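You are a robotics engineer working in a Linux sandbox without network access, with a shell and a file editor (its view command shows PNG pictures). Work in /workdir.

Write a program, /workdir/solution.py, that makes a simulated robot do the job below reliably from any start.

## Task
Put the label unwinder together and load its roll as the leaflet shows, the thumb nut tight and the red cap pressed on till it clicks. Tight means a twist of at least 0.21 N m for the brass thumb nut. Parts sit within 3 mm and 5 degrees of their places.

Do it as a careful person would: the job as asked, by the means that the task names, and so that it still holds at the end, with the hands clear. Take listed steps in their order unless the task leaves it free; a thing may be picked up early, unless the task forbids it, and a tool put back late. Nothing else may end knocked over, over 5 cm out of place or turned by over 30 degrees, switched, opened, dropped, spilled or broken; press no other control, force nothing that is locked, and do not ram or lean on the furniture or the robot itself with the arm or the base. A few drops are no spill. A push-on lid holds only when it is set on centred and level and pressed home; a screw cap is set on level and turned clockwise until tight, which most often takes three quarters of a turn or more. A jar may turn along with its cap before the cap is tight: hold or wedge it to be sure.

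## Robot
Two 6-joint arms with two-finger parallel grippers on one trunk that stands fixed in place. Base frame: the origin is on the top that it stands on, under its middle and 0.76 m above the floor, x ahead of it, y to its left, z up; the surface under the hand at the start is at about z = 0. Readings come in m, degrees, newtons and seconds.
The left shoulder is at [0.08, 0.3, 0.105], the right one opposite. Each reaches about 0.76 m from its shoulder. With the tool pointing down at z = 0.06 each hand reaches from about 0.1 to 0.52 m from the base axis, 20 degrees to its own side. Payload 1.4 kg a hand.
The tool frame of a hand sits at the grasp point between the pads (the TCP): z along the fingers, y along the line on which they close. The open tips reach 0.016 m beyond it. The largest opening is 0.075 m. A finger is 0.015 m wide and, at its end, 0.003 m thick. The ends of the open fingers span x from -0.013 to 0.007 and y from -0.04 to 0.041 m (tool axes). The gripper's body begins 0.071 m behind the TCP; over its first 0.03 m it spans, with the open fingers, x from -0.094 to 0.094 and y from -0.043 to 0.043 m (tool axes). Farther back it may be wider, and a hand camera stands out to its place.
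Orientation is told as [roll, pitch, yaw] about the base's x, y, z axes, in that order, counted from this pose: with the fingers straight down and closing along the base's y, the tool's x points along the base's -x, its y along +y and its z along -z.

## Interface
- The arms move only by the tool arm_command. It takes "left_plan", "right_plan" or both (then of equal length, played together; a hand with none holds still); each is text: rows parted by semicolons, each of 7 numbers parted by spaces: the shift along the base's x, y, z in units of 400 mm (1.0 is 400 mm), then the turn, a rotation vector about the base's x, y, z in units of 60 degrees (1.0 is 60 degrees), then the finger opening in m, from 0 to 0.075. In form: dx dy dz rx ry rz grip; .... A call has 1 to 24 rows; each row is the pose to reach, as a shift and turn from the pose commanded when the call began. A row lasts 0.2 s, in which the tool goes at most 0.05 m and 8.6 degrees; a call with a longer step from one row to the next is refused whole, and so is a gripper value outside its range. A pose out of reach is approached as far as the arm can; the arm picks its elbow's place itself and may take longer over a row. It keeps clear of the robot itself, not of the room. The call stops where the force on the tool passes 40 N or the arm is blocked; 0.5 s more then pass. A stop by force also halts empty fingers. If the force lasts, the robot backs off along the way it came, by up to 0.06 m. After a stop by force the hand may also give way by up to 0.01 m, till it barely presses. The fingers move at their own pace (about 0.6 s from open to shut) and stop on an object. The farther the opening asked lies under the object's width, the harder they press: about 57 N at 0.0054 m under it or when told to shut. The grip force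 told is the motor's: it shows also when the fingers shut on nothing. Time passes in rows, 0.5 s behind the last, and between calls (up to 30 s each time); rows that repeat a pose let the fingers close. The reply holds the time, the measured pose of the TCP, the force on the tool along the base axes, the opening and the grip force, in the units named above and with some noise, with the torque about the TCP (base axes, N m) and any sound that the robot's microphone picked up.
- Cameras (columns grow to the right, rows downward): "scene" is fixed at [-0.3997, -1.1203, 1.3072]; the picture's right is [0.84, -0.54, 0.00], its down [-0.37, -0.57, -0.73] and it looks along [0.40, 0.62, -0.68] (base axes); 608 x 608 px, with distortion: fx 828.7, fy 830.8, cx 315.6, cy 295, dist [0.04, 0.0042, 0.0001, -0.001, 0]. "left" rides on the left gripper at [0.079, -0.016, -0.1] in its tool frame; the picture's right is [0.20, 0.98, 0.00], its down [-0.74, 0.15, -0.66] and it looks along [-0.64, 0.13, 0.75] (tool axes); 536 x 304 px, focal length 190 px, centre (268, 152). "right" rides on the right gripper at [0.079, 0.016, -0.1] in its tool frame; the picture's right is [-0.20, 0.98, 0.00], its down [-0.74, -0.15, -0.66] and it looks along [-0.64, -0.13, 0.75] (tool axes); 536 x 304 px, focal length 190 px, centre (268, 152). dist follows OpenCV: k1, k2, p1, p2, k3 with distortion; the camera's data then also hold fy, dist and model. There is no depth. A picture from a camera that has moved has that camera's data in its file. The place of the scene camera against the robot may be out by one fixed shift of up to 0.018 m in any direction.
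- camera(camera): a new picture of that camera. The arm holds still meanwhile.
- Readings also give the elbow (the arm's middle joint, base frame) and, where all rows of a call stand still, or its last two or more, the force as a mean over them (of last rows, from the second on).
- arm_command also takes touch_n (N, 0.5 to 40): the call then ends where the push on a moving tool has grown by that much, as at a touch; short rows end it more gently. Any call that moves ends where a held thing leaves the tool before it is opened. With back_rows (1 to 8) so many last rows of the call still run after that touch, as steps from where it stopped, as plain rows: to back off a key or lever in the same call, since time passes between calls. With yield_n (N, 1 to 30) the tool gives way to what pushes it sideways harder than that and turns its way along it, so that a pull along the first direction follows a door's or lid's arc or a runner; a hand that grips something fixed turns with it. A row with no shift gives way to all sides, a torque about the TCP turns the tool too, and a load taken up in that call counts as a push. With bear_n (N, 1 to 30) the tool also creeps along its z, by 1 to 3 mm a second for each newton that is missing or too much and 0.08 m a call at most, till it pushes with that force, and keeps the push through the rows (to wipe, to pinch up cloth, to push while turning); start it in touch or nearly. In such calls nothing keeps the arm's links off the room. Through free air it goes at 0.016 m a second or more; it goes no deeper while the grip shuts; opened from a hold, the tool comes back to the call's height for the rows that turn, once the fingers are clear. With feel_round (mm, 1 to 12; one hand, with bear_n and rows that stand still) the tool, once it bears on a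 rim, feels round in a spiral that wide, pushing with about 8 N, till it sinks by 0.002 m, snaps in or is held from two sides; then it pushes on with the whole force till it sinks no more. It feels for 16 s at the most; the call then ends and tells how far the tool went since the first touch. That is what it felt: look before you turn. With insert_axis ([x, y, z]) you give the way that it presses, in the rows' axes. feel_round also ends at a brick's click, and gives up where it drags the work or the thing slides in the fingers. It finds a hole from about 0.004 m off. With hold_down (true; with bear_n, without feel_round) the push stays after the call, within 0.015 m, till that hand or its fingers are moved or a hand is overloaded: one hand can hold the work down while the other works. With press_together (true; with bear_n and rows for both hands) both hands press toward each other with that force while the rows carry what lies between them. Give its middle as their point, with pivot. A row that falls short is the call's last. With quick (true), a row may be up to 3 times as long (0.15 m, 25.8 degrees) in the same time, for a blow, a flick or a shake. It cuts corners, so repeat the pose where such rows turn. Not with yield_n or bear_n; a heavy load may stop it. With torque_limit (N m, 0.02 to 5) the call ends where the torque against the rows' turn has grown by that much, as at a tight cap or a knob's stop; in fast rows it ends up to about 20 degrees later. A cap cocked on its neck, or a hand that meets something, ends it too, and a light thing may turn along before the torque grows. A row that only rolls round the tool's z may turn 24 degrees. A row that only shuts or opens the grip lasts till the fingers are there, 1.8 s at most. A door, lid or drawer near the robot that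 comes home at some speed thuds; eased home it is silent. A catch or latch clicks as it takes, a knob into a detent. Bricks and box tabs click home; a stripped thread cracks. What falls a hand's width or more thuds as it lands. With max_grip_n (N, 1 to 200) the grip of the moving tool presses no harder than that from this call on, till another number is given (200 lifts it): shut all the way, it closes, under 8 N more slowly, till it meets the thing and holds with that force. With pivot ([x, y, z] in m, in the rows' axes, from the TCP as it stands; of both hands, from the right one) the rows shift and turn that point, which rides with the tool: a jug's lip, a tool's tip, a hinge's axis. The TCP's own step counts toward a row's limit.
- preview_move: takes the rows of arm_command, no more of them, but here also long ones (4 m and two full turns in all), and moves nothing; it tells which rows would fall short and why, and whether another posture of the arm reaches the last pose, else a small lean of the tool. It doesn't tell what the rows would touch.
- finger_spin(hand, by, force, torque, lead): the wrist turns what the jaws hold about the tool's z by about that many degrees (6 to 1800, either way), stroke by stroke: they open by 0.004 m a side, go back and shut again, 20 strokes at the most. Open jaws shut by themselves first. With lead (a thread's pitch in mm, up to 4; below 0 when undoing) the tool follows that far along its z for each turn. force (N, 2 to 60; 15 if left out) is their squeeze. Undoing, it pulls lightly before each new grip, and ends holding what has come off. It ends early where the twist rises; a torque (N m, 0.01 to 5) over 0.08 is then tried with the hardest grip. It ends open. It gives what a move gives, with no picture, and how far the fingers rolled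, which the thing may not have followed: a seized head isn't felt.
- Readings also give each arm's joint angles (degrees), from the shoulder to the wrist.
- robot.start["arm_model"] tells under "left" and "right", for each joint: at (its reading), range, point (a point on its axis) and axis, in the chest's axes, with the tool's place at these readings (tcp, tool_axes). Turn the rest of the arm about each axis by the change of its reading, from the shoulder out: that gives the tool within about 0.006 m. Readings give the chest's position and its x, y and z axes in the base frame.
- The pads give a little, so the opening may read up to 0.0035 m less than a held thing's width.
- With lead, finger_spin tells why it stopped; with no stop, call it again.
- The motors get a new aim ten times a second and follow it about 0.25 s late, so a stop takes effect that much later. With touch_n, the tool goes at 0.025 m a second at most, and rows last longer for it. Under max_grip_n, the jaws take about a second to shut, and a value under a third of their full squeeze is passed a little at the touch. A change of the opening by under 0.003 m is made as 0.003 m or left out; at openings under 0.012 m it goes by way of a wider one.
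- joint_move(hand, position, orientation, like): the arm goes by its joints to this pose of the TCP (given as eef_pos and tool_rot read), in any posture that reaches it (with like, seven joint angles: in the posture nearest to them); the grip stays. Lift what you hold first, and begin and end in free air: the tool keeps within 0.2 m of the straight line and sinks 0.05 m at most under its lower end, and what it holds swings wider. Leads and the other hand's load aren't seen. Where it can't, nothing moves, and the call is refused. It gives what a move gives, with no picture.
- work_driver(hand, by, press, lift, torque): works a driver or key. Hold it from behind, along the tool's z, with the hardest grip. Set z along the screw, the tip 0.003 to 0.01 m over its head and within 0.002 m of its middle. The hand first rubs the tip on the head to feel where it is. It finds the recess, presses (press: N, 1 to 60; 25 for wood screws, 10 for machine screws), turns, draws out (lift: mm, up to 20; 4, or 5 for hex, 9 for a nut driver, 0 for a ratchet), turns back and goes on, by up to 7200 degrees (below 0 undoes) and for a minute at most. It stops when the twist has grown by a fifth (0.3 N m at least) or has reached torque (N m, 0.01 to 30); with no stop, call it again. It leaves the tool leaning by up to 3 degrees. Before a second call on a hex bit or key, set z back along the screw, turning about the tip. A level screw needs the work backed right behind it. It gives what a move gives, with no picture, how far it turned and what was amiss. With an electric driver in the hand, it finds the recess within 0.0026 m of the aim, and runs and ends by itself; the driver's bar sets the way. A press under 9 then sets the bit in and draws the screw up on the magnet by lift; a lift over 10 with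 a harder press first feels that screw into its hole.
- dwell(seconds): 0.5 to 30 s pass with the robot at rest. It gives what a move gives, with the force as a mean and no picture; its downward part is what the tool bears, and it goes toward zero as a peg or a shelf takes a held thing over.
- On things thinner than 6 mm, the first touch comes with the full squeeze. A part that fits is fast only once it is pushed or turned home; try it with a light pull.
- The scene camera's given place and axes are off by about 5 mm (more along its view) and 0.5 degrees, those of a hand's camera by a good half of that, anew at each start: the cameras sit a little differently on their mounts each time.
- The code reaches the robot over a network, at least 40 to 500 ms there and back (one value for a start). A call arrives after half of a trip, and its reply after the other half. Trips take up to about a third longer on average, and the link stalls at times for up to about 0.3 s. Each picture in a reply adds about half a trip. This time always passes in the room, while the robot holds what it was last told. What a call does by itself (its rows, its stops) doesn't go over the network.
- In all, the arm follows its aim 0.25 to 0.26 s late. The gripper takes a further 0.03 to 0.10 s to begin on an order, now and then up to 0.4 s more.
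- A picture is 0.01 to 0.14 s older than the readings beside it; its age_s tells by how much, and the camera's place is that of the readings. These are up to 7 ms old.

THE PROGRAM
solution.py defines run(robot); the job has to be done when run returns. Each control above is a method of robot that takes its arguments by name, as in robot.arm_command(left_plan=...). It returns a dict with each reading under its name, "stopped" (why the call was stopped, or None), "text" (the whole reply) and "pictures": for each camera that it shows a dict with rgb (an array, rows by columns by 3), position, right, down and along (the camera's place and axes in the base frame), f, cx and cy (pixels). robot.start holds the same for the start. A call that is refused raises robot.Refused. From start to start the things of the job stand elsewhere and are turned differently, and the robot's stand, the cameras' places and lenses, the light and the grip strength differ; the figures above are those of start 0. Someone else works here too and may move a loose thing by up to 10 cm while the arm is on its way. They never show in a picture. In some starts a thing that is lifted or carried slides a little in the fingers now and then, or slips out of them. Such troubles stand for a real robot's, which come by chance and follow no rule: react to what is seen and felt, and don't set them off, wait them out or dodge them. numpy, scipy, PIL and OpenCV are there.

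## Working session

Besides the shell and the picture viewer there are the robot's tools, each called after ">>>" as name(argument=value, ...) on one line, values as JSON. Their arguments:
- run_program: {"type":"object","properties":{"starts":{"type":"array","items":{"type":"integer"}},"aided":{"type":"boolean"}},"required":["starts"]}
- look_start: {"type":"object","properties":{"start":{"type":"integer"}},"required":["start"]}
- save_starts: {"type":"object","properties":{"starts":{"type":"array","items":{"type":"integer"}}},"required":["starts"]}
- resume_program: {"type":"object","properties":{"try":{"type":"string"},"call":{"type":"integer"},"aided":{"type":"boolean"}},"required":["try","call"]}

Start 0 reads:
t: 0.0
left_eef_pos: [0.3972, 0.2965, 0.1184]
left_tool_rot: [-0.3, 1.5, 0.1]
left_ft_force: [0.0, 0.6, 0.2]
left_wrist_torque: [0.03, -0.04, 0.01]
left_opening: 0.075
left_finger_force: 0.2
left_joint angles: [0.4, 26.0, 0.0, 74.3, 81.2, 89.7, 0.5]
left_elbow: [0.1959, 0.2991, 0.3419]
right_eef_pos: [0.3999, -0.2964, 0.1258]
right_tool_rot: [0.4, 1.3, 0.0]
right_ft_force: [0.6, 0.0, 0.5]
right_wrist_torque: [-0.02, -0.01, -0.02]
right_opening: 0.075
right_finger_force: 0.0
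right_joint angles: [0.4, 26.7, 0.0, 71.6, 83.0, 89.6, 0.4]
right_elbow: [0.1981, -0.299, 0.341]
chest position: [-0.0002, 0.0001, 0.105]
chest axes: [[1.0, 0.0, 0.0], [0.0, 1.0, 0.0], [0.0, 0.0, 1.0]]
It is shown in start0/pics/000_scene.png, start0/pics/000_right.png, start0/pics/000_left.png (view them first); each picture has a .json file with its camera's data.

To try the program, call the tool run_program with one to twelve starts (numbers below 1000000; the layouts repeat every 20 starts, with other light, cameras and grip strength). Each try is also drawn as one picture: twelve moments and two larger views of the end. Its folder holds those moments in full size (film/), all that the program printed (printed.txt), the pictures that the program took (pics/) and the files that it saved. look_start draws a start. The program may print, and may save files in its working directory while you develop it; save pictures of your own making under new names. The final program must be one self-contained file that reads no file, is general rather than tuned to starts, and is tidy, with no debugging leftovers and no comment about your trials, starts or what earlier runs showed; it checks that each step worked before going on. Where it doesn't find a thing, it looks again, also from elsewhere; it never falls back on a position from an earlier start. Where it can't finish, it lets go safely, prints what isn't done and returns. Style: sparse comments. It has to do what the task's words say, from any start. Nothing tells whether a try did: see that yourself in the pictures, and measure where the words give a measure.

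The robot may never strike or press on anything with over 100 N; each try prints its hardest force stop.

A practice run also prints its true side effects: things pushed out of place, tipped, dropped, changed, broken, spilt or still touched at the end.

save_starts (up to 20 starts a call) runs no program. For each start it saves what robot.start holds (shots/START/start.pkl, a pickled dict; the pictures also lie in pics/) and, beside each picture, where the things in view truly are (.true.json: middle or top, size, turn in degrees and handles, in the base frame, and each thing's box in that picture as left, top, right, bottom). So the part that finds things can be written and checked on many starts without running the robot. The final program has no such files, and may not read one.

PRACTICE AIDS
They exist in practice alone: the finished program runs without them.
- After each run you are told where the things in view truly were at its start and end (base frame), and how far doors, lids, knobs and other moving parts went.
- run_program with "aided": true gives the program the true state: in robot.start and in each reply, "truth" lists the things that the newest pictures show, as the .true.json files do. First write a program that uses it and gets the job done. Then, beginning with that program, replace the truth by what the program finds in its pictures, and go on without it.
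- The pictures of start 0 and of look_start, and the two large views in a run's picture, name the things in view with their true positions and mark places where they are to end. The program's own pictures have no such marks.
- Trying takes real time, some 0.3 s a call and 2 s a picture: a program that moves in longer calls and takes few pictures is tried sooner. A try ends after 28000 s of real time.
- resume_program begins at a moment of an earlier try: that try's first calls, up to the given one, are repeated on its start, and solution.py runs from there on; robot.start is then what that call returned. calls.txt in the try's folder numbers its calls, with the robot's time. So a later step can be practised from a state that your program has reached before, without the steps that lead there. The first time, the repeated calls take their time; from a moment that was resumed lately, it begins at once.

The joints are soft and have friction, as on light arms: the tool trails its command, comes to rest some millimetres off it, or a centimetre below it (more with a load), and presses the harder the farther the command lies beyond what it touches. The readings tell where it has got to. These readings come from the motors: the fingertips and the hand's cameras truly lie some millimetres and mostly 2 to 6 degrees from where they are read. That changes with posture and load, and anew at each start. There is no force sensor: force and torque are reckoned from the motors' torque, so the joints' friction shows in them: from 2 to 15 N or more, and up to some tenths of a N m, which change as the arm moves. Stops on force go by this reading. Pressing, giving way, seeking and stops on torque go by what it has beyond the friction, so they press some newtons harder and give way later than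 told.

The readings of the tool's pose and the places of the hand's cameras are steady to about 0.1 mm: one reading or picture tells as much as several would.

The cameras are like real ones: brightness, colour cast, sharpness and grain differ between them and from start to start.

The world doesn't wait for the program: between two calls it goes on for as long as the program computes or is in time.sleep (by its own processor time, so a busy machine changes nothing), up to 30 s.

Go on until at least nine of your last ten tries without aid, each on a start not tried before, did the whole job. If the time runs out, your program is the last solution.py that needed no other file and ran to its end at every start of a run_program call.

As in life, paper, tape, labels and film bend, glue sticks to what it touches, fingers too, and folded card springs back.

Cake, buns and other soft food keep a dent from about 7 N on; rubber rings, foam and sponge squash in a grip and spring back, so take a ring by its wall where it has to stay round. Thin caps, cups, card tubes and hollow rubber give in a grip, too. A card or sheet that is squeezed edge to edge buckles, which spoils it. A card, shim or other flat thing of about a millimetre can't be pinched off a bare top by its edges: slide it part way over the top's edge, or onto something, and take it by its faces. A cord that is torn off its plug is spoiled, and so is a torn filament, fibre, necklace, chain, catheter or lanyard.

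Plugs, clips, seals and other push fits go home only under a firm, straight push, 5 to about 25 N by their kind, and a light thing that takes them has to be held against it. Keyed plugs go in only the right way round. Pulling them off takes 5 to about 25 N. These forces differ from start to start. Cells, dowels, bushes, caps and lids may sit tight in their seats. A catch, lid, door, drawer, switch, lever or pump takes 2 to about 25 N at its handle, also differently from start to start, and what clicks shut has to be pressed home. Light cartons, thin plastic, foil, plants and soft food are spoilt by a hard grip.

```bash
cd /workdir; ls -laR . | head -50; cat start0/pics/*.json; nproc; free -g; python3 -c "import cv2, scipy, numpy; print(cv2.__version__, scipy.__version__, numpy.__version__)"
```

```text
.:
total 16
drwxr-xr-x  4 agent agent 4096 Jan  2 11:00 .
drwxr-xr-x 22 root  root  4096 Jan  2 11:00 ..
drwxr-xr-x  2 agent agent 4096 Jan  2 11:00 pics
drwxr-xr-x  3 agent agent 4096 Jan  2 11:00 start0

./pics:
total 8
drwxr-xr-x 2 agent agent 4096 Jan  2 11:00 .
drwxr-xr-x 4 agent agent 4096 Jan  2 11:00 ..

./start0:
total 12
drwxr-xr-x 3 agent agent 4096 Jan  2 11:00 .
drwxr-xr-x 4 agent agent 4096 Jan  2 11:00 ..
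drwxr-xr-x 2 agent agent 4096 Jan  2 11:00 pics

./start0/pics:
total 1000
drwxr-xr-x 2 agent agent   4096 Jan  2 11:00 .
drwxr-xr-x 3 agent agent   4096 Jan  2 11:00 ..
-rw-r--r-- 1 agent agent    198 Jan  1  1970 000_left.json
-rw-r--r-- 1 agent agent 243539 Jan  1  1970 000_left.png
-rw-r--r-- 1 agent agent    199 Jan  1  1970 000_right.json
-rw-r--r-- 1 agent agent 236663 Jan  1  1970 000_right.png
-rw-r--r-- 1 agent agent    273 Jan  1  1970 000_scene.json
-rw-r--r-- 1 agent agent 516596 Jan  1  1970 000_scene.png
{"position": [0.3216, 0.2808, 0.2211], "right": [-0.2048, 0.9788, 0.0007], "down": [0.7547, 0.1575, 0.6369], "along": [0.6234, 0.1309, -0.7709], "f": 189.8, "cx": 268.0, "cy": 152.0, "age_s": 0.122}{"position": [0.3233, -0.2811, 0.2279], "right": [0.2013, 0.9795, 0.002], "down": [0.7538, -0.1562, 0.6383], "along": [0.6255, -0.1269, -0.7698], "f": 189.8, "cx": 268.0, "cy": 152.0, "age_s": 0.112}{"position": [-0.3997, -1.1203, 1.3072], "right": [0.8421, -0.5394, 0.0], "down": [-0.366, -0.5714, -0.7345], "along": [0.3962, 0.6185, -0.6786], "f": 828.7, "cx": 315.6, "cy": 295.0, "fy": 830.8, "dist": [0.04, 0.0042, 0.0001, -0.001, 0], "model": "radial", "age_s": 0.13}2
               total        used        free      shared  buff/cache   available
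Mem:               3           0           3           0           0           3
Swap:              0           0           0
4.12.0 1.16.1 2.3.5
```

View /workdir/start0/pics/000_scene.png

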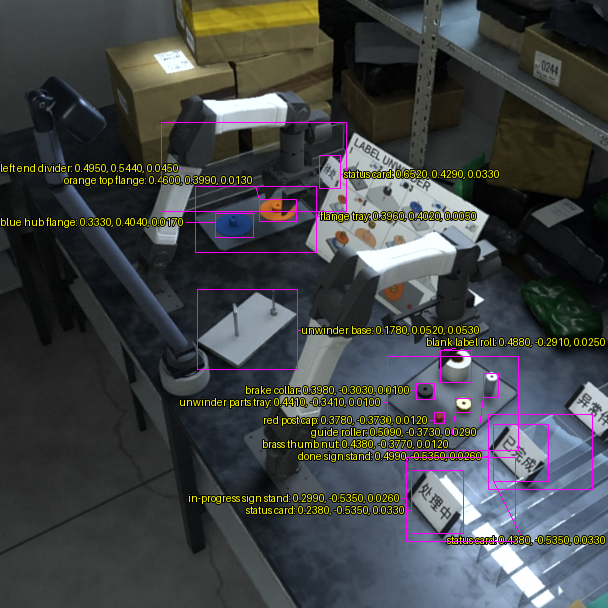

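View /workdir/start0/pics/000_right.png

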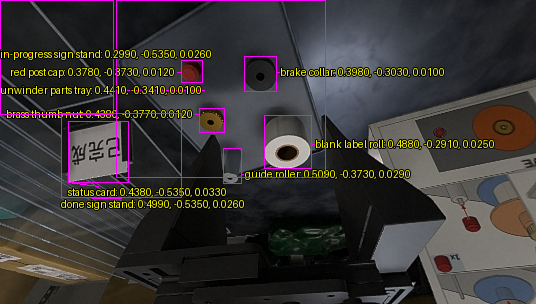

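View /workdir/start0/pics/000_left.png

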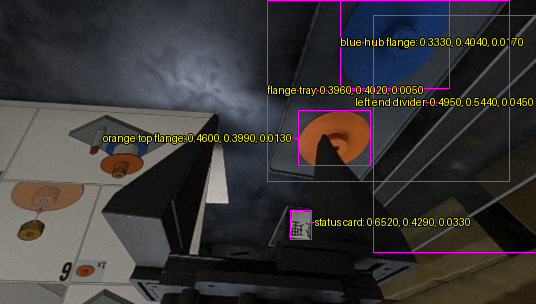

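>>> save_starts(starts=[0,1,2,3,4,5,6,7,8,9,10,11,12,13,14,15,16,17,18,19])

```text
shots/0: start.pkl, pics/000_scene.true.json, pics/000_right.true.json, pics/000_left.true.json
shots/1: start.pkl, pics/000_scene.true.json, pics/000_right.true.json, pics/000_left.true.json
shots/2: start.pkl, pics/000_scene.true.json, pics/000_right.true.json, pics/000_left.true.json
shots/3: start.pkl, pics/000_scene.true.json, pics/000_right.true.json, pics/000_left.true.json
shots/4: start.pkl, pics/000_scene.true.json, pics/000_right.true.json, pics/000_left.true.json
shots/5: start.pkl, pics/000_scene.true.json, pics/000_right.true.json, pics/000_left.true.json
shots/6: start.pkl, pics/000_scene.true.json, pics/000_right.true.json, pics/000_left.true.json
shots/7: start.pkl, pics/000_scene.true.json, pics/000_right.true.json, pics/000_left.true.json
shots/8: start.pkl, pics/000_scene.true.json, pics/000_right.true.json, pics/000_left.true.json
shots/9: start.pkl, pics/000_scene.true.json, pics/000_right.true.json, pics/000_left.true.json
shots/10: start.pkl, pics/000_scene.true.json, pics/000_right.true.json, pics/000_left.true.json
shots/11: start.pkl, pics/000_scene.true.json, pics/000_right.true.json, pics/000_left.true.json
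shots/12: start.pkl, pics/000_scene.true.json, pics/000_right.true.json, pics/000_left.true.json
shots/13: start.pkl, pics/000_scene.true.json, pics/000_right.true.json, pics/000_left.true.json
shots/14: start.pkl, pics/000_scene.true.json, pics/000_right.true.json, pics/000_left.true.json
shots/15: start.pkl, pics/000_scene.true.json, pics/000_right.true.json, pics/000_left.true.json
shots/16: start.pkl, pics/000_scene.true.json, pics/000_right.true.json, pics/000_left.true.json
shots/17: start.pkl, pics/000_scene.true.json, pics/000_right.true.json, pics/000_left.true.json
shots/18: start.pkl, pics/000_scene.true.json, pics/000_right.true.json, pics/000_left.true.json
shots/19: start.pkl, pics/000_scene.true.json, pics/000_right.true.json, pics/000_left.true.json
```

```bash
cd /workdir; ls -la shots/0 shots/0/pics; cat shots/0/pics/000_scene.true.json; python3 -c "
import pickle
d=pickle.load(open('shots/0/start.pkl','rb'))
for k,v in d.items():
    if k=='pictures':
        for c,p in v.items(): print(c,{a:(b if a!='rgb' else b.shape) for a,b in p.items()})
    else: print(k,repr(v))
"
```

```text
shots/0:
total 2056
drwxr-xr-x  3 agent agent    4096 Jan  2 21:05 .
drwxr-xr-x 22 agent agent    4096 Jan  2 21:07 ..
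drwxr-xr-x  2 agent agent    4096 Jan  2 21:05 pics
-rw-r--r--  1 agent agent 2091388 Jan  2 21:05 start.pkl

shots/0/pics:
total 992
drwxr-xr-x 2 agent agent   4096 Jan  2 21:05 .
drwxr-xr-x 3 agent agent   4096 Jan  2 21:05 ..
-rw-r--r-- 1 agent agent    198 Jan  1  1970 000_left.json
-rw-r--r-- 1 agent agent 249729 Jan  1  1970 000_left.png
-rw-r--r-- 1 agent agent   2499 Jan  1  1970 000_left.true.json
-rw-r--r-- 1 agent agent    199 Jan  1  1970 000_right.json
-rw-r--r-- 1 agent agent 228696 Jan  1  1970 000_right.png
-rw-r--r-- 1 agent agent   2609 Jan  1  1970 000_right.true.json
-rw-r--r-- 1 agent agent    273 Jan  1  1970 000_scene.json
-rw-r--r-- 1 agent agent 502573 Jan  1  1970 000_scene.png
-rw-r--r-- 1 agent agent   2824 Jan  1  1970 000_scene.true.json
{"time_s": 0.0, "things": [{"name": "unwinder base", "centre": [0.178, 0.052, 0.053], "size": [0.2, 0.12, 0.107], "yaw": 20.0, "tilt": 0, "foot_top_z": [0.0, 0.107], "box": [197, 289, 297, 369]}, {"name": "brake collar", "centre": [0.398, -0.303, 0.01], "size": [0.034, 0.032, 0.012], "yaw": -79.0, "tilt": 0, "foot_top_z": [0.004, 0.016], "box": [416, 383, 434, 399]}, {"name": "blue hub flange", "centre": [0.333, 0.404, 0.017], "size": [0.096, 0.096, 0.026], "yaw": -92.0, "tilt": 0, "foot_top_z": [0.004, 0.03], "box": [215, 213, 253, 237]}, {"name": "blank label roll", "centre": [0.488, -0.291, 0.025], "size": [0.058, 0.058, 0.042], "yaw": -79.0, "tilt": 0, "foot_top_z": [0.004, 0.046], "box": [440, 350, 471, 382]}, {"name": "orange top flange", "centre": [0.46, 0.399, 0.013], "size": [0.096, 0.096, 0.017], "yaw": -92.0, "tilt": 0, "foot_top_z": [0.004, 0.021], "box": [259, 199, 296, 221]}, {"name": "guide roller", "centre": [0.509, -0.373, 0.029], "size": [0.022, 0.021, 0.05], "yaw": -79.0, "tilt": 0, "foot_top_z":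 [0.004, 0.054], "box": [483, 373, 498, 397]}, {"name": "brass thumb nut", "centre": [0.438, -0.377, 0.012], "size": [0.029, 0.029, 0.016], "yaw": -79.0, "tilt": 0, "foot_top_z": [0.004, 0.02], "box": [455, 398, 471, 412]}, {"name": "red post cap", "centre": [0.378, -0.373, 0.012], "size": [0.018, 0.018, 0.016], "yaw": -79.0, "tilt": 0, "foot_top_z": [0.004, 0.02], "box": [434, 412, 444, 423]}, {"name": "unwinder parts tray", "centre": [0.441, -0.341, 0.01], "size": [0.18, 0.22, 0.019], "yaw": -79.0, "tilt": 0, "foot_top_z": [0.0, 0.019], "box": [387, 356, 518, 450]}, {"name": "flange tray", "centre": [0.396, 0.402, 0.005], "size": [0.16, 0.28, 0.009], "yaw": -92.0, "tilt": 0, "foot_top_z": [0.0, 0.009], "box": [195, 186, 316, 252]}, {"name": "status card", "centre": [0.438, -0.535, 0.033], "size": [0.09, 0.068, 0.001], "yaw": -90.0, "tilt": 52, "foot_top_z": [0.006, 0.06], "box": [493, 424, 548, 481]}, {"name": "done sign stand", "centre": [0.499, -0.535, 0.026], "size": [0.104, 0.176, 0.052], "yaw": -90.0, "tilt": 0, "foot_top_z": [0.0, 0.053], "box": [488, 414, 592, 489]}, {"name": "in-progress sign stand", "centre": [0.299, -0.535, 0.026], "size": [0.104, 0.176, 0.052], "yaw": -90.0, "tilt": 0, "foot_top_z": [0.0, 0.053], "box": [406, 457, 515, 541]}, {"name": "left end divider", "centre": [0.495, 0.544, 0.045], "size": [0.045, 0.56, 0.09], "yaw": -91.0, "tilt": 0, "foot_top_z": [0.0, 0.09], "box": [161, 122, 346, 211]}, {"name": "status card", "centre": [0.652, 0.429, 0.033], "size": [0.09, 0.068, 0.001], "yaw": -91.0, "tilt": 52, "foot_top_z": [0.006, 0.06], "box": [319, 155, 340, 188]}, {"name": "status card", "centre": [0.238, -0.535, 0.033], "size": [0.09, 0.068, 0.001], "yaw": -90.0, "tilt": 52, "foot_top_z": [0.006, 0.06], "box": [411, 470, 463, 533]}]}stopped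 None
text 't: 0.0\nleft_eef_pos: [0.3972, 0.2965, 0.1184]\nleft_tool_rot: [-0.3, 1.5, 0.1]\nleft_ft_force: [0.0, 0.6, 0.2]\nleft_wrist_torque: [0.03, -0.04, 0.01]\nleft_opening: 0.075\nleft_finger_force: 0.2\nleft_joint angles: [0.4, 26.0, 0.0, 74.3, 81.2, 89.7, 0.5]\nleft_elbow: [0.1959, 0.2991, 0.3419]\nright_eef_pos: [0.3999, -0.2964, 0.1258]\nright_tool_rot: [0.4, 1.3, 0.0]\nright_ft_force: [0.6, 0.0, 0.5]\nright_wrist_torque: [-0.02, -0.01, -0.02]\nright_opening: 0.075\nright_finger_force: 0.0\nright_joint angles: [0.4, 26.7, 0.0, 71.6, 83.0, 89.6, 0.4]\nright_elbow: [0.1981, -0.299, 0.341]\nchest position: [-0.0002, 0.0001, 0.105]\nchest axes: [[1.0, 0.0, 0.0], [0.0, 1.0, 0.0], [0.0, 0.0, 1.0]]'
t 0.0
left_eef_pos [0.3972, 0.2965, 0.1184]
left_tool_rot [-0.3, 1.5, 0.1]
left_ft_force [0.0, 0.6, 0.2]
left_wrist_torque [0.03, -0.04, 0.01]
left_opening 0.075
left_finger_force 0.2
left_joint angles [0.4, 26.0, 0.0, 74.3, 81.2, 89.7, 0.5]
left_elbow [0.1959, 0.2991, 0.3419]
right_eef_pos [0.3999, -0.2964, 0.1258]
right_tool_rot [0.4, 1.3, 0.0]
right_ft_force [0.6, 0.0, 0.5]
right_wrist_torque [-0.02, -0.01, -0.02]
right_opening 0.075
right_finger_force 0.0
right_joint angles [0.4, 26.7, 0.0, 71.6, 83.0, 89.6, 0.4]
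right_elbow [0.1981, -0.299, 0.341]
chest position [-0.0002, 0.0001, 0.105]
chest axes [[1.0, 0.0, 0.0], [0.0, 1.0, 0.0], [0.0, 0.0, 1.0]]
scene {'position': array([-0.3997, -1.1203,  1.3072]), 'right': array([ 0.8421, -0.5394,  0.    ]), 'down': array([-0.366 , -0.5714, -0.7345]), 'along': array([ 0.3962,  0.6185, -0.6786]), 'f': 828.7, 'cx': 315.6, 'cy': 295.0, 'fy': 830.8, 'dist': array([ 0.04  ,  0.0042,  0.0001, -0.001 ,  0.    ]), 'model': 'radial', 'age_s': 0.13, 'rgb': (608, 608, 3)}
right {'position': array([ 0.3233, -0.2811,  0.2279]), 'right': array([0.2013, 0.9795, 0.002 ]), 'down': array([ 0.7538, -0.1562,  0.6383]), 'along': array([ 0.6255, -0.1269, -0.7698]), 'f': 189.8, 'cx': 268.0, 'cy': 152.0, 'age_s': 0.112, 'rgb': (304, 536, 3)}
left {'position': array([0.3216, 0.2808, 0.2211]), 'right': array([-2.048e-01,  9.788e-01,  7.000e-04]), 'down': array([0.7547, 0.1575, 0.6369]), 'along': array([ 0.6234,  0.1309, -0.7709]), 'f': 189.8, 'cx': 268.0, 'cy': 152.0, 'age_s': 0.122, 'rgb': (304, 536, 3)}
arm_model {'left': {'at': [0.4, 25.97, 0.0, 74.32, 81.18, 89.71, 0.45], 'range': [[-148.0, 173.0], [-88.0, 118.0], [0.0, 0.0], [2.0, 175.0], [-88.0, 88.0], [2.0, 178.0], [-118.0, 118.0]], 'point': [[0.06, 0.3, -0.0409], [0.08, 0.2998, 0.0], [0.08, 0.2998, 0.0], [0.1956, 0.299, 0.2374], [0.4474, 0.2973, 0.2526], [0.485, 0.297, 0.1776], [0.4446, 0.2971, 0.1434]], 'axis': [[0.0, 0.0, -1.0], [0.007, 1.0, 0.0], [0.0, 0.0, 0.0], [0.007, 1.0, 0.0], [0.007, 1.0, 0.0], [0.9996, -0.007, -0.0256], [0.0257, 0.0049, 0.9997]], 'slides': [False, False, False, False, False, False, False], 'tcp': [0.3972, 0.2965, 0.0135], 'tool_axes': [[-0.9997, -0.001, 0.0257], [-0.0011, 1.0, -0.0049], [-0.0257, -0.0049, -0.9997]]}, 'right': {'at': [0.38, 26.67, 0.0, 71.64, 83.02, 89.63, 0.35], 'range':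 [[-148.0, 173.0], [-88.0, 118.0], [0.0, 0.0], [2.0, 175.0], [-88.0, 88.0], [2.0, 178.0], [-118.0, 118.0]], 'point': [[0.06, -0.3, -0.0409], [0.08, -0.2998, 0.0], [0.08, -0.2998, 0.0], [0.1985, -0.299, 0.236], [0.4496, -0.2974, 0.2599], [0.4874, -0.2971, 0.185], [0.447, -0.2972, 0.1506]], 'axis': [[0.0, 0.0, 1.0], [-0.0067, 1.0, 0.0], [0.0, 0.0, 0.0], [-0.0067, 1.0, 0.0], [-0.0067, 1.0, 0.0], [-0.9997, -0.0067, 0.0232], [-0.0233, 0.0063, -0.9997]], 'slides': [False, False, False, False, False, False, False], 'tcp': [0.4, -0.2964, 0.0207], 'tool_axes': [[-0.9997, -0.0006, 0.0233], [-0.0004, 1.0, 0.0063], [-0.0233, 0.0063, -0.9997]]}}
```

```bash
cd /workdir; python3 -c "
import json,pickle
for s in range(20):
    d=json.load(open(f'shots/{s}/pics/000_scene.true.json'))
    st=pickle.load(open(f'shots/{s}/start.pkl','rb'))
    print('---',s, st['left_eef_pos'],st['right_eef_pos'], st['pictures']['scene']['position'], st['pictures']['scene']['f'])
    for t in d['things']:
        if any(k in t['name'] for k in ['unwinder','brake','flange','roll','nut','cap']): print('   ',t['name'],t['centre'],t['size'],t['yaw'])
    print('    others:',[(t['name'],t['centre']) for t in d['things'] if not any(k in t['name'] for k in ['unwinder','brake','flange','roll','nut','cap'])])
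" | head -150
python3 -c "
from PIL import Image
W=Image.new('RGB',(608*3,608*2))
for i in range(6): W.paste(Image.open(f'/workdir/shots/{i}/pics/000_scene.png'),(608*(i%3),608*(i//3)))
W.save('/tmp/m.png')
"
```

```text
--- 0 [0.3972, 0.2965, 0.1184] [0.3999, -0.2964, 0.1258] [-0.3997 -1.1203  1.3072] 828.7
    unwinder base [0.178, 0.052, 0.053] [0.2, 0.12, 0.107] 20.0
    brake collar [0.398, -0.303, 0.01] [0.034, 0.032, 0.012] -79.0
    blue hub flange [0.333, 0.404, 0.017] [0.096, 0.096, 0.026] -92.0
    blank label roll [0.488, -0.291, 0.025] [0.058, 0.058, 0.042] -79.0
    orange top flange [0.46, 0.399, 0.013] [0.096, 0.096, 0.017] -92.0
    guide roller [0.509, -0.373, 0.029] [0.022, 0.021, 0.05] -79.0
    brass thumb nut [0.438, -0.377, 0.012] [0.029, 0.029, 0.016] -79.0
    red post cap [0.378, -0.373, 0.012] [0.018, 0.018, 0.016] -79.0
    unwinder parts tray [0.441, -0.341, 0.01] [0.18, 0.22, 0.019] -79.0
    flange tray [0.396, 0.402, 0.005] [0.16, 0.28, 0.009] -92.0
    others: [('status card', [0.438, -0.535, 0.033]), ('done sign stand', [0.499, -0.535, 0.026]), ('in-progress sign stand', [0.299, -0.535, 0.026]), ('left end divider', [0.495, 0.544, 0.045]), ('status card', [0.652, 0.429, 0.033]), ('status card', [0.238, -0.535, 0.033])]
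--- 1 [0.3981, 0.2966, 0.1088] [0.3974, -0.2964, 0.117] [-0.1011 -0.5647  0.7996] 640.8
    unwinder base [0.215, -0.009, 0.053] [0.2, 0.12, 0.107] -145.0
    brake collar [0.288, -0.288, 0.01] [0.034, 0.032, 0.012] -77.0
    blue hub flange [0.31, 0.357, 0.017] [0.096, 0.096, 0.026] -84.0
    blank label roll [0.376, -0.272, 0.025] [0.058, 0.058, 0.042] -77.0
    orange top flange [0.437, 0.369, 0.013] [0.096, 0.096, 0.017] -84.0
    guide roller [0.401, -0.354, 0.029] [0.022, 0.021, 0.05] -77.0
    brass thumb nut [0.33, -0.36, 0.012] [0.029, 0.029, 0.016] -77.0
    red post cap [0.27, -0.359, 0.012] [0.018, 0.018, 0.016] -77.0
    flange tray [0.374, 0.363, 0.005] [0.16, 0.28, 0.009] -84.0
    unwinder parts tray [0.332, -0.324, 0.01] [0.18, 0.22, 0.019] -77.0
    others: [('status card', [0.438, -0.535, 0.033]), ('done sign stand', [0.499, -0.535, 0.026]), ('in-progress sign stand', [0.299, -0.535, 0.026]), ('left end divider', [0.495, 0.544, 0.045]), ('status card', [0.652, 0.429, 0.033]), ('status card', [0.238, -0.535, 0.033])]
--- 2 [0.3974, 0.2965, 0.1025] [0.2197, -0.5115, 0.1261] [-0.4118 -0.9317  1.5139] 828.7
    unwinder base [0.258, -0.152, 0.053] [0.2, 0.12, 0.107] 79.0
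    brake collar [0.228, -0.433, 0.01] [0.034, 0.032, 0.012] -94.0
    blue hub flange [0.293, 0.243, 0.017] [0.096, 0.096, 0.026] -103.0
    blank label roll [0.317, -0.445, 0.025] [0.058, 0.058, 0.042] -94.0
    orange top flange [0.418, 0.215, 0.013] [0.096, 0.096, 0.017] -103.0
    guide roller [0.316, -0.53, 0.029] [0.022, 0.021, 0.05] -94.0
    brass thumb nut [0.247, -0.515, 0.012] [0.029, 0.029, 0.016] -94.0
    red post cap [0.19, -0.496, 0.012] [0.018, 0.018, 0.016] -94.0
    unwinder parts tray [0.259, -0.481, 0.01] [0.18, 0.22, 0.019] -94.0
    flange tray [0.356, 0.229, 0.005] [0.16, 0.28, 0.009] -103.0
    others: [('left end divider', [0.445, 0.394, 0.045]), ('status card', [0.188, -0.685, 0.033]), ('status card', [0.602, 0.279, 0.033]), ('in-progress sign stand', [0.249, -0.685, 0.026]), ('pending sign stand', [0.663, 0.278, 0.026]), ('status card', [0.388, -0.685, 0.033])]
--- 3 [0.3973, 0.2966, 0.1136] [0.2022, -0.5179, 0.1214] [-0.3174  0.8076  0.9443] 828.7
    unwinder base [0.188, -0.141, 0.053] [0.2, 0.12, 0.107] -14.0
    brake collar [0.378, -0.515, 0.01] [0.034, 0.032, 0.012] -83.0
    blue hub flange [0.289, 0.188, 0.017] [0.096, 0.096, 0.026] -84.0
    blank label roll [0.468, -0.509, 0.025] [0.058, 0.058, 0.042] -83.0
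    orange top flange [0.416, 0.202, 0.013] [0.096, 0.096, 0.017] -84.0
    guide roller [0.483, -0.593, 0.029] [0.022, 0.021, 0.05] -83.0
    brass thumb nut [0.412, -0.591, 0.012] [0.029, 0.029, 0.016] -83.0
    red post cap [0.353, -0.583, 0.012] [0.018, 0.018, 0.016] -83.0
    flange tray [0.353, 0.195, 0.005] [0.16, 0.28, 0.009] -84.0
    unwinder parts tray [0.418, -0.555, 0.01] [0.18, 0.22, 0.019] -83.0
    others: [('left end divider', [0.495, 0.344, 0.045]), ('status card', [0.238, -0.735, 0.033]), ('in-progress sign stand', [0.299, -0.735, 0.026]), ('status card', [0.652, 0.229, 0.033]), ('tall carton', [0.367, 0.595, 0.143]), ('pending sign stand', [0.713, 0.228, 0.026])]
--- 4 [0.3973, 0.2964, 0.1054] [0.3992, -0.2969, 0.1278] [-0.2718 -1.1769  0.8363] 828.7
    unwinder base [0.299, -0.199, 0.053] [0.2, 0.12, 0.107] -167.0
    brake collar [0.232, -0.518, 0.01] [0.034, 0.032, 0.012] -106.0
    blue hub flange [0.3, 0.146, 0.017] [0.096, 0.096, 0.026] -95.0
    blank label roll [0.317, -0.547, 0.025] [0.058, 0.058, 0.042] -106.0
    orange top flange [0.428, 0.134, 0.013] [0.096, 0.096, 0.017] -95.0
    guide roller [0.299, -0.63, 0.029] [0.022, 0.021, 0.05] -106.0
    brass thumb nut [0.234, -0.601, 0.012] [0.029, 0.029, 0.016] -106.0
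    red post cap [0.183, -0.571, 0.012] [0.018, 0.018, 0.016] -106.0
    label unwinder leaflet [0.545, -0.216, 0.133] [0.42, 0.193, 0.265] -89.0
    flange tray [0.364, 0.14, 0.005] [0.16, 0.28, 0.009] -95.0
    unwinder parts tray [0.253, -0.571, 0.01] [0.18, 0.22, 0.019] -106.0
    others: [('left end divider', [0.445, 0.294, 0.045]), ('status card', [0.602, 0.179, 0.033]), ('tall carton', [0.317, 0.545, 0.143]), ('pending sign stand', [0.663, 0.178, 0.026]), ('flat carton', [0.623, 0.506, 0.053])]
--- 5 [0.3972, 0.2966, 0.1099] [0.3978, -0.2962, 0.1177] [-0.3297 -0.6955  1.0839] 705.5
    unwinder base [0.251, 0.018, 0.053] [0.2, 0.12, 0.107] -146.0
    brake collar [0.424, -0.278, 0.01] [0.034, 0.032, 0.012] -84.0
    blue hub flange [0.227, 0.332, 0.017] [0.096, 0.096, 0.026] -94.0
    blank label roll [0.514, -0.273, 0.025] [0.058, 0.058, 0.042] -84.0
    orange top flange [0.355, 0.324, 0.013] [0.096, 0.096, 0.017] -94.0
    guide roller [0.528, -0.357, 0.029] [0.022, 0.021, 0.05] -84.0
    brass thumb nut [0.457, -0.355, 0.012] [0.029, 0.029, 0.016] -84.0
    red post cap [0.398, -0.346, 0.012] [0.018, 0.018, 0.016] -84.0
    unwinder parts tray [0.463, -0.319, 0.01] [0.18, 0.22, 0.019] -84.0
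    flange tray [0.291, 0.328, 0.005] [0.16, 0.28, 0.009] -94.0
    others: [('status card', [0.438, -0.535, 0.033]), ('done sign stand', [0.499, -0.535, 0.026]), ('in-progress sign stand', [0.299, -0.535, 0.026]), ('left end divider', [0.495, 0.544, 0.045]), ('status card', [0.652, 0.429, 0.033]), ('status card', [0.238, -0.535, 0.033])]
--- 6 [0.3974, 0.2964, 0.1047] [0.2445, -0.4894, 0.1149] [-0.1527  0.2653  0.9404] 650.5
    unwinder base [0.26, -0.09, 0.053] [0.2, 0.12, 0.107] 24.0
    brake collar [0.408, -0.385, 0.01] [0.034, 0.032, 0.012] -91.0
    blue hub flange [0.248, 0.244, 0.017] [0.096, 0.096, 0.026] -92.0
    blank label roll [0.498, -0.391, 0.025] [0.058, 0.058, 0.042] -91.0
    orange top flange [0.376, 0.239, 0.013] [0.096, 0.096, 0.017] -92.0
    guide roller [0.502, -0.476, 0.029] [0.022, 0.021, 0.05] -91.0
    brass thumb nut [0.432, -0.466, 0.012] [0.029, 0.029, 0.016] -91.0
    red post cap [0.374, -0.45, 0.012] [0.018, 0.018, 0.016] -91.0
    flange tray [0.312, 0.242, 0.005] [0.16, 0.28, 0.009] -92.0
    unwinder parts tray [0.442, -0.431, 0.01] [0.18, 0.22, 0.019] -91.0
    others: [('status card', [0.238, -0.635, 0.033]), ('in-progress sign stand', [0.299, -0.635, 0.026]), ('left end divider', [0.495, 0.444, 0.045]), ('status card', [0.438, -0.635, 0.033]), ('status card', [0.652, 0.329, 0.033]), ('done sign stand', [0.499, -0.635, 0.026])]
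--- 7 [0.3964, 0.297, 0.11] [0.267, -0.4685, 0.1171] [-0.3556  0.4535  0.7609] 736.7
    unwinder base [0.189, -0.036, 0.053] [0.2, 0.12, 0.107] 8.0
    brake collar [0.41, -0.395, 0.01] [0.034, 0.032, 0.012] -80.0
    blue hub flange [0.344, 0.303, 0.017] [0.096, 0.096, 0.026] -102.0
    blank label roll [0.499, -0.385, 0.025] [0.058, 0.058, 0.042] -80.0
    orange top flange [0.469, 0.277, 0.013] [0.096, 0.096, 0.017] -102.0
    guide roller [0.519, -0.468, 0.029] [0.022, 0.021, 0.05] -80.0
    brass thumb nut [0.448, -0.47, 0.012] [0.029, 0.029, 0.016] -80.0
    red post cap [0.388, -0.465, 0.012] [0.018, 0.018, 0.016] -80.0
    flange tray [0.406, 0.29, 0.005] [0.16, 0.28, 0.009] -102.0
    unwinder parts tray [0.452, -0.433, 0.01] [0.18, 0.22, 0.019] -80.0
    others: [('status card', [0.238, -0.635, 0.033]), ('in-progress sign stand', [0.299, -0.635, 0.026]), ('left end divider', [0.495, 0.444, 0.045]), ('status card', [0.438, -0.635, 0.033]), ('status card', [0.652, 0.329, 0.033]), ('done sign stand', [0.499, -0.635, 0.026])]
--- 8 [0.3969, 0.2965, 0.1093] [0.3973, -0.2973, 0.1176] [-0.4288 -0.5987  0.3722] 522.0
    unwinder base [0.209, 0.046, 0.053] [0.2, 0.12, 0.107] 121.0
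    brake collar [0.303, -0.308, 0.01] [0.034, 0.032, 0.012] -82.0
    blue hub flange [0.295, 0.372, 0.017] [0.096, 0.096, 0.026] -99.0
    blank label roll [0.393, -0.299, 0.025] [0.058, 0.058, 0.042] -82.0
    orange top flange [0.421, 0.351, 0.013] [0.096, 0.096, 0.017] -99.0
    guide roller [0.41, -0.383, 0.029] [0.022, 0.021, 0.05] -82.0
    brass thumb nut [0.339, -0.383, 0.012] [0.029, 0.029, 0.016] -82.0
    red post cap [0.28, -0.377, 0.012] [0.018, 0.018, 0.016] -82.0
    flange tray [0.358, 0.362, 0.005] [0.16, 0.28, 0.009] -99.0
    unwinder parts tray [0.344, -0.347, 0.01] [0.18, 0.22, 0.019] -82.0
    others: [('status card', [0.438, -0.535, 0.033]), ('done sign stand', [0.499, -0.535, 0.026]), ('in-progress sign stand', [0.299, -0.535, 0.026]), ('left end divider', [0.495, 0.544, 0.045]), ('status card', [0.652, 0.429, 0.033]), ('status card', [0.238, -0.535, 0.033])]
--- 9 [0.3975, 0.2969, 0.1092] [0.3976, -0.2968, 0.1171] [-0.028  -0.0382  1.0824] 495.5
    unwinder base [0.231, -0.199, 0.053] [0.2, 0.12, 0.107] 12.0
    brake collar [0.255, -0.513, 0.01] [0.034, 0.032, 0.012] -77.0
    blue hub flange [0.314, 0.151, 0.017] [0.096, 0.096, 0.026] -91.0
    blank label roll [0.344, -0.498, 0.025] [0.058, 0.058, 0.042] -77.0
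    orange top flange [0.442, 0.15, 0.013] [0.096, 0.096, 0.017] -91.0
    guide roller [0.367, -0.58, 0.029] [0.022, 0.021, 0.05] -77.0
    brass thumb nut [0.297, -0.586, 0.012] [0.029, 0.029, 0.016] -77.0
    red post cap [0.237, -0.584, 0.012] [0.018, 0.018, 0.016] -77.0
    label unwinder leaflet [0.52, -0.163, 0.133] [0.42, 0.193, 0.265] -94.0
    flange tray [0.378, 0.151, 0.005] [0.16, 0.28, 0.009] -91.0
    unwinder parts tray [0.299, -0.549, 0.01] [0.18, 0.22, 0.019] -77.0
    others: [('left end divider', [0.445, 0.344, 0.045]), ('status card', [0.602, 0.229, 0.033]), ('pending sign stand', [0.663, 0.228, 0.026]), ('tall carton', [0.317, 0.595, 0.143]), ('flat carton', [0.623, 0.556, 0.053])]
--- 10 [0.3979, 0.2961, 0.1005] [0.1904, -0.5293, 0.1192] [-0.1488  0.2479  0.9537] 618.4
    unwinder base [0.252, -0.131, 0.053] [0.2, 0.12, 0.107] -160.0
    brake collar [0.313, -0.488, 0.01] [0.034, 0.032, 0.012] -99.0
    blue hub flange [0.246, 0.133, 0.017] [0.096, 0.096, 0.026] -87.0
    blank label roll [0.401, -0.507, 0.025] [0.058, 0.058, 0.042] -99.0
    orange top flange [0.374, 0.14, 0.013] [0.096, 0.096, 0.017] -87.0
    guide roller [0.393, -0.592, 0.029] [0.022, 0.021, 0.05] -99.0
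    brass thumb nut [0.325, -0.571, 0.012] [0.029, 0.029, 0.016] -99.0
    red post cap [0.27, -0.548, 0.012] [0.018, 0.018, 0.016] -99.0
    unwinder parts tray [0.341, -0.538, 0.01] [0.18, 0.22, 0.019] -99.0
    flange tray [0.31, 0.137, 0.005] [0.16, 0.28, 0.009] -87.0
    others: [('left end divider', [0.495, 0.344, 0.045]), ('status card', [0.238, -0.735, 0.033]), ('in-progress sign stand', [0.299, -0.735, 0.026]), ('status card', [0.652, 0.229, 0.033]), ('tall carton', [0.367, 0.595, 0.143]), ('pending sign stand', [0.713, 0.228, 0.026])]
--- 11 [0.3964, 0.297, 0.1096] [0.1993, -0.5237, 0.1178] [-0.6273 -1.5578  1.5743] 828.7
    unwinder base [0.294, -0.21, 0.053] [0.2, 0.12, 0.107] 75.0
    brake collar [0.324, -0.493, 0.01] [0.034, 0.032, 0.012] -76.0
    blue hub flange [0.338, 0.199, 0.017] [0.096, 0.096, 0.026] -93.0
    blank label roll [0.413, -0.475, 0.025] [0.058, 0.058, 0.042] -76.0
    orange top flange [0.465, 0.192, 0.013] [0.096, 0.096, 0.017] -93.0
    guide roller [0.438, -0.557, 0.029] [0.022, 0.021, 0.05] -76.0
    brass thumb nut [0.368, -0.564, 0.012] [0.029, 0.029, 0.016] -76.0
    red post cap [0.308, -0.564, 0.012] [0.018, 0.018, 0.016] -76.0
    flange tray [0.402, 0.196, 0.005] [0.16, 0.28, 0.009] -93.0
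    unwinder parts tray [0.369, -0.528, 0.01] [0.18, 0.22, 0.019] -76.0
    others: [('left end divider', [0.495, 0.344, 0.045]), ('status card', [0.238, -0.735, 0.033]), ('in-progress sign stand', [0.299, -0.735, 0.026]), ('status card', [0.652, 0.229, 0.033]), ('tall carton', [0.367, 0.595, 0.143]), ('pending sign stand', [0.713, 0.228, 0.026])]
--- 12 [0.3985, 0.2965, 0.1227] [0.0853, -0.6417, 0.1243] [-0.1555  0.3838  0.8479] 622.6
    unwinder base [0.229, -0.216, 0.053] [0.2, 0.12, 0.107] 60.0
    brake collar [0.231, -0.566, 0.01] [0.034, 0.032, 0.012] -83.0
    blue hub flange [0.318, 0.094, 0.017] [0.096, 0.096, 0.026] -72.0Exception ignored on flushing sys.stdout:
BrokenPipeError: [Errno 32] Broken pipe
```

View /tmp/m.png

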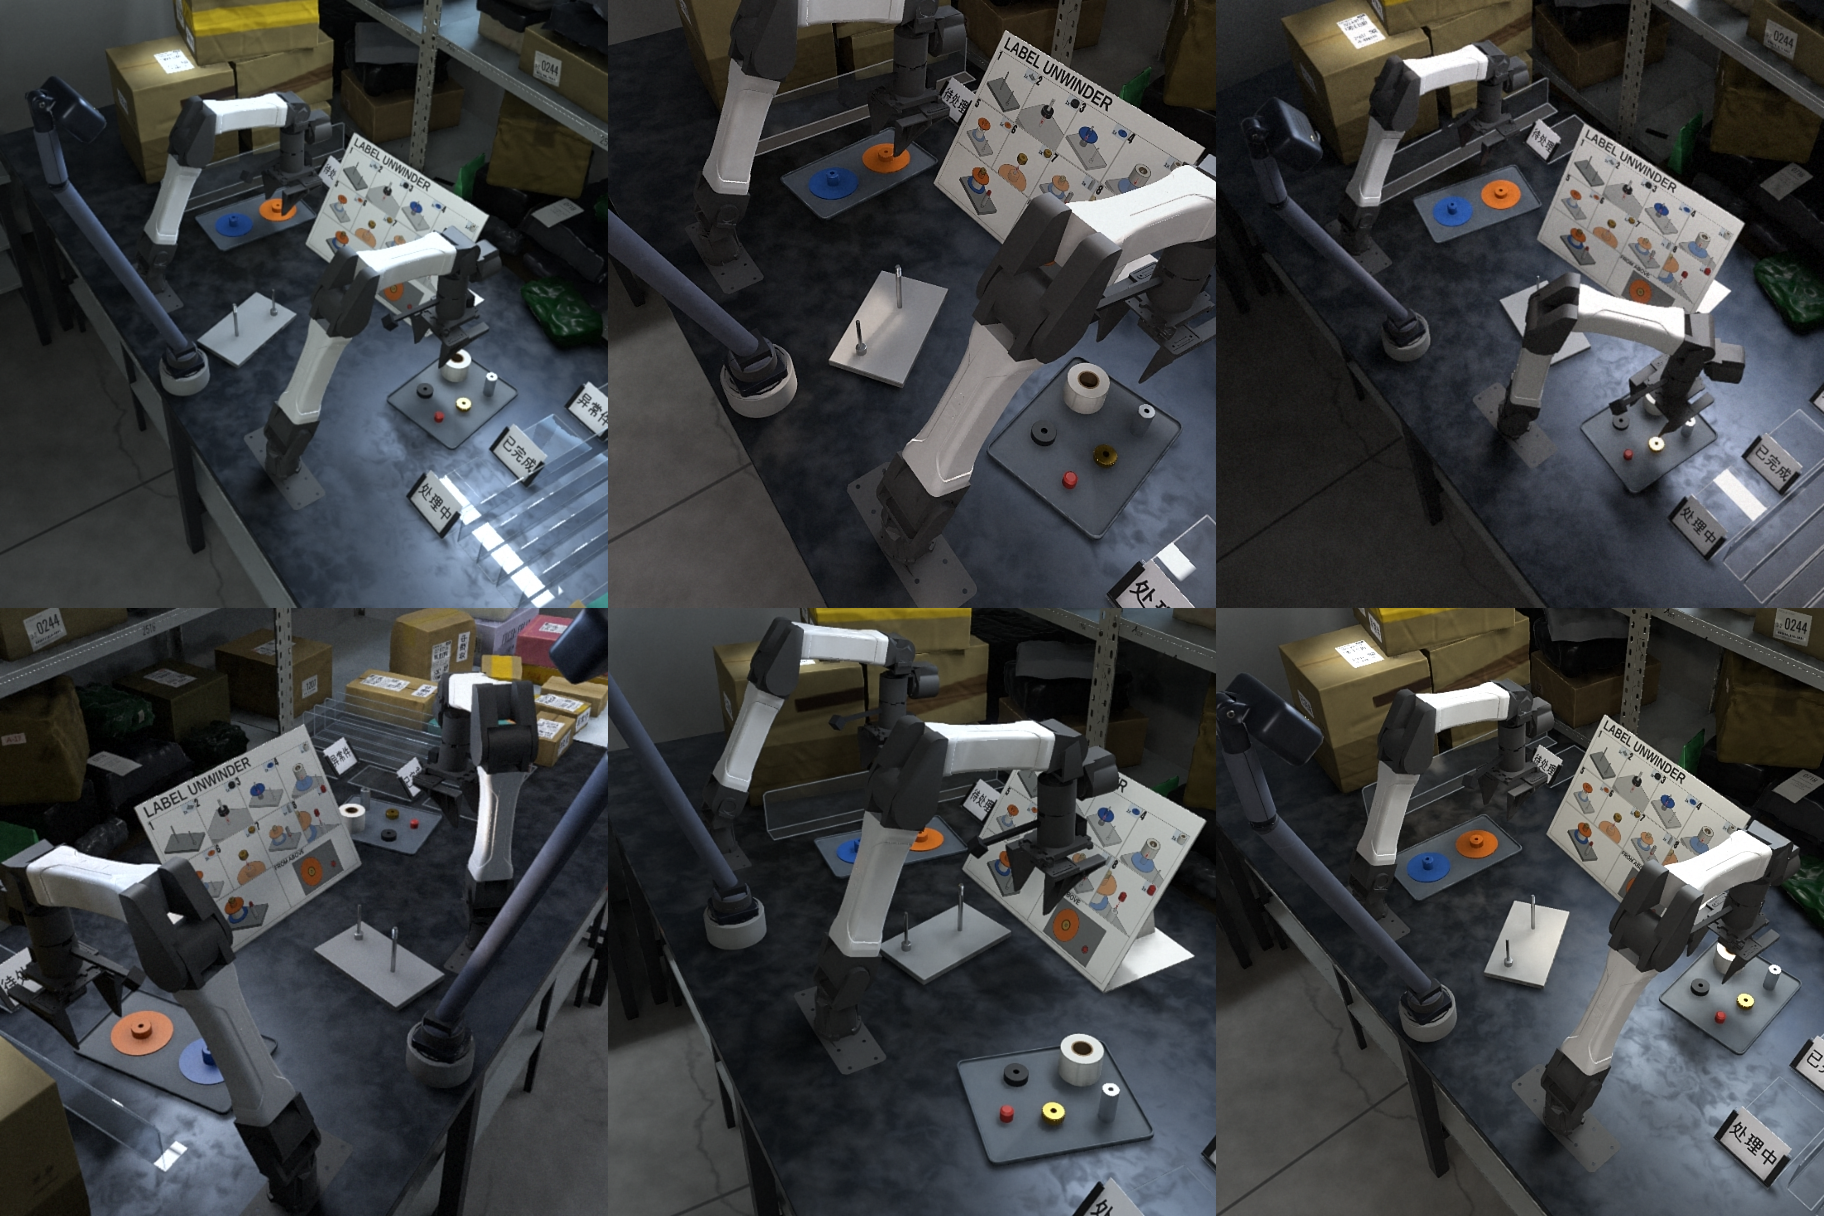

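```bash
cd /workdir; python3 -c "
import json,pickle
for s in range(20):
    d=json.load(open(f'shots/{s}/pics/000_scene.true.json'))
    st=pickle.load(open(f'shots/{s}/start.pkl','rb'))
    T={}
    for c in ['scene','left','right']:
        for t in json.load(open(f'shots/{s}/pics/000_{c}.true.json'))['things']: T[t['name']]=t
    f=lambda n:(T[n]['centre'][:2],T[n]['yaw']) if n in T else None
    print(s,'base',f('unwinder base'),'ptray',f('unwinder parts tray'),'ftray',f('flange tray'),'leaf',f('label unwinder leaflet'),'div',f('left end divider'),'R',st['right_eef_pos'][:2],st['right_tool_rot'][2], 'cam',st['pictures']['scene']['position'].round(2))
"
python3 -c "
from PIL import Image
W=Image.new('RGB',(608*3,608*2))
for i in range(6): W.paste(Image.open(f'/workdir/shots/{i+6}/pics/000_scene.png'),(608*(i%3),608*(i//3)))
W.save('/tmp/m.png')
W=Image.new('RGB',(456*4,456*2))
for i in range(8): W.paste(Image.open(f'/workdir/shots/{i+12}/pics/000_scene.png').resize((456,456)),(456*(i%4),456*(i//4)))
W.save('/tmp/m2.png')
"
```

```text
0 base ([0.178, 0.052], 20.0) ptray ([0.441, -0.341], -79.0) ftray ([0.396, 0.402], -92.0) leaf None div ([0.495, 0.544], -91.0) R [0.3999, -0.2964] 0.0 cam [-0.4  -1.12  1.31]
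1 base ([0.215, -0.009], -145.0) ptray ([0.332, -0.324], -77.0) ftray ([0.374, 0.363], -84.0) leaf None div ([0.495, 0.544], -91.0) R [0.3974, -0.2964] 0.1 cam [-0.1  -0.56  0.8 ]
2 base ([0.258, -0.152], 79.0) ptray ([0.259, -0.481], -94.0) ftray ([0.356, 0.229], -103.0) leaf None div ([0.445, 0.394], -91.0) R [0.2197, -0.5115] 0.3 cam [-0.41 -0.93  1.51]
3 base ([0.188, -0.141], -14.0) ptray ([0.418, -0.555], -83.0) ftray ([0.353, 0.195], -84.0) leaf None div ([0.495, 0.344], -91.0) R [0.2022, -0.5179] 0.0 cam [-0.32  0.81  0.94]
4 base ([0.299, -0.199], -167.0) ptray ([0.253, -0.571], -106.0) ftray ([0.364, 0.14], -95.0) leaf ([0.545, -0.216], -89.0) div ([0.445, 0.294], -91.0) R [0.3992, -0.2969] -0.1 cam [-0.27 -1.18  0.84]
5 base ([0.251, 0.018], -146.0) ptray ([0.463, -0.319], -84.0) ftray ([0.291, 0.328], -94.0) leaf None div ([0.495, 0.544], -91.0) R [0.3978, -0.2962] 0.0 cam [-0.33 -0.7   1.08]
6 base ([0.26, -0.09], 24.0) ptray ([0.442, -0.431], -91.0) ftray ([0.312, 0.242], -92.0) leaf None div ([0.495, 0.444], -91.0) R [0.2445, -0.4894] 0.1 cam [-0.15  0.27  0.94]
7 base ([0.189, -0.036], 8.0) ptray ([0.452, -0.433], -80.0) ftray ([0.406, 0.29], -102.0) leaf None div ([0.495, 0.444], -91.0) R [0.267, -0.4685] -0.2 cam [-0.36  0.45  0.76]
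8 base ([0.209, 0.046], 121.0) ptray ([0.344, -0.347], -82.0) ftray ([0.358, 0.362], -99.0) leaf None div ([0.495, 0.544], -91.0) R [0.3973, -0.2973] -0.2 cam [-0.43 -0.6   0.37]
9 base ([0.231, -0.199], 12.0) ptray ([0.299, -0.549], -77.0) ftray ([0.378, 0.151], -91.0) leaf ([0.52, -0.163], -94.0) div ([0.445, 0.344], -91.0) R [0.3976, -0.2968] -0.1 cam [-0.03 -0.04  1.08]
10 base ([0.252, -0.131], -160.0) ptray ([0.341, -0.538], -99.0) ftray ([0.31, 0.137], -87.0) leaf None div ([0.495, 0.344], -91.0) R [0.1904, -0.5293] 0.2 cam [-0.15  0.25  0.95]
11 base ([0.294, -0.21], 75.0) ptray ([0.369, -0.528], -76.0) ftray ([0.402, 0.196], -93.0) leaf None div ([0.495, 0.344], -91.0) R [0.1993, -0.5237] -0.1 cam [-0.63 -1.56  1.57]
12 base ([0.229, -0.216], 60.0) ptray ([0.271, -0.606], -83.0) ftray ([0.379, 0.113], -72.0) leaf None div ([0.445, 0.294], -91.0) R [0.0853, -0.6417] -0.3 cam [-0.16  0.38  0.85]
13 base ([0.21, -0.048], 180.0) ptray ([0.345, -0.443], -94.0) ftray ([0.335, 0.265], -88.0) leaf None div ([0.495, 0.444], -91.0) R [0.2593, -0.4777] -0.2 cam [-0.27  0.76  1.01]
14 base ([0.2, -0.008], 177.0) ptray ([0.365, -0.336], -69.0) ftray ([0.349, 0.387], -89.0) leaf ([0.528, 0.033], -74.0) div None R [0.3987, -0.2968] -0.2 cam [-0.4   0.39  0.78]
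15 base ([0.205, -0.145], -63.0) ptray ([0.295, -0.471], -88.0) ftray ([0.323, 0.218], -90.0) leaf None div ([0.445, 0.394], -91.0) R [0.2136, -0.5139] 0.0 cam [-0.23  0.8   0.95]
16 base ([0.337, -0.051], -47.0) ptray ([0.443, -0.412], -85.0) ftray ([0.363, 0.249], -96.0) leaf None div ([0.495, 0.444], -91.0) R [0.2582, -0.4764] 0.0 cam [-0.19  0.68  1.08]
17 base ([0.284, -0.059], 91.0) ptray ([0.469, -0.412], -89.0) ftray ([0.332, 0.273], -93.0) leaf ([0.497, -0.068], -80.0) div ([0.495, 0.444], -91.0) R [0.397, -0.2966] 0.0 cam [-0.37  0.74  0.9 ]
18 base ([0.285, -0.255], 104.0) ptray ([0.417, -0.573], -97.0) ftray ([0.333, 0.145], -90.0) leaf None div ([0.495, 0.294], -91.0) R [0.1989, -0.6254] -0.3 cam [-0.2   0.35  0.88]
19 base ([0.211, -0.051], 38.0) ptray ([0.26, -0.389], -89.0) ftray ([0.303, 0.317], -105.0) leaf None div ([0.445, 0.494], -91.0) R [0.2764, -0.4563] -0.1 cam [-0.35  0.91  0.8 ]
```

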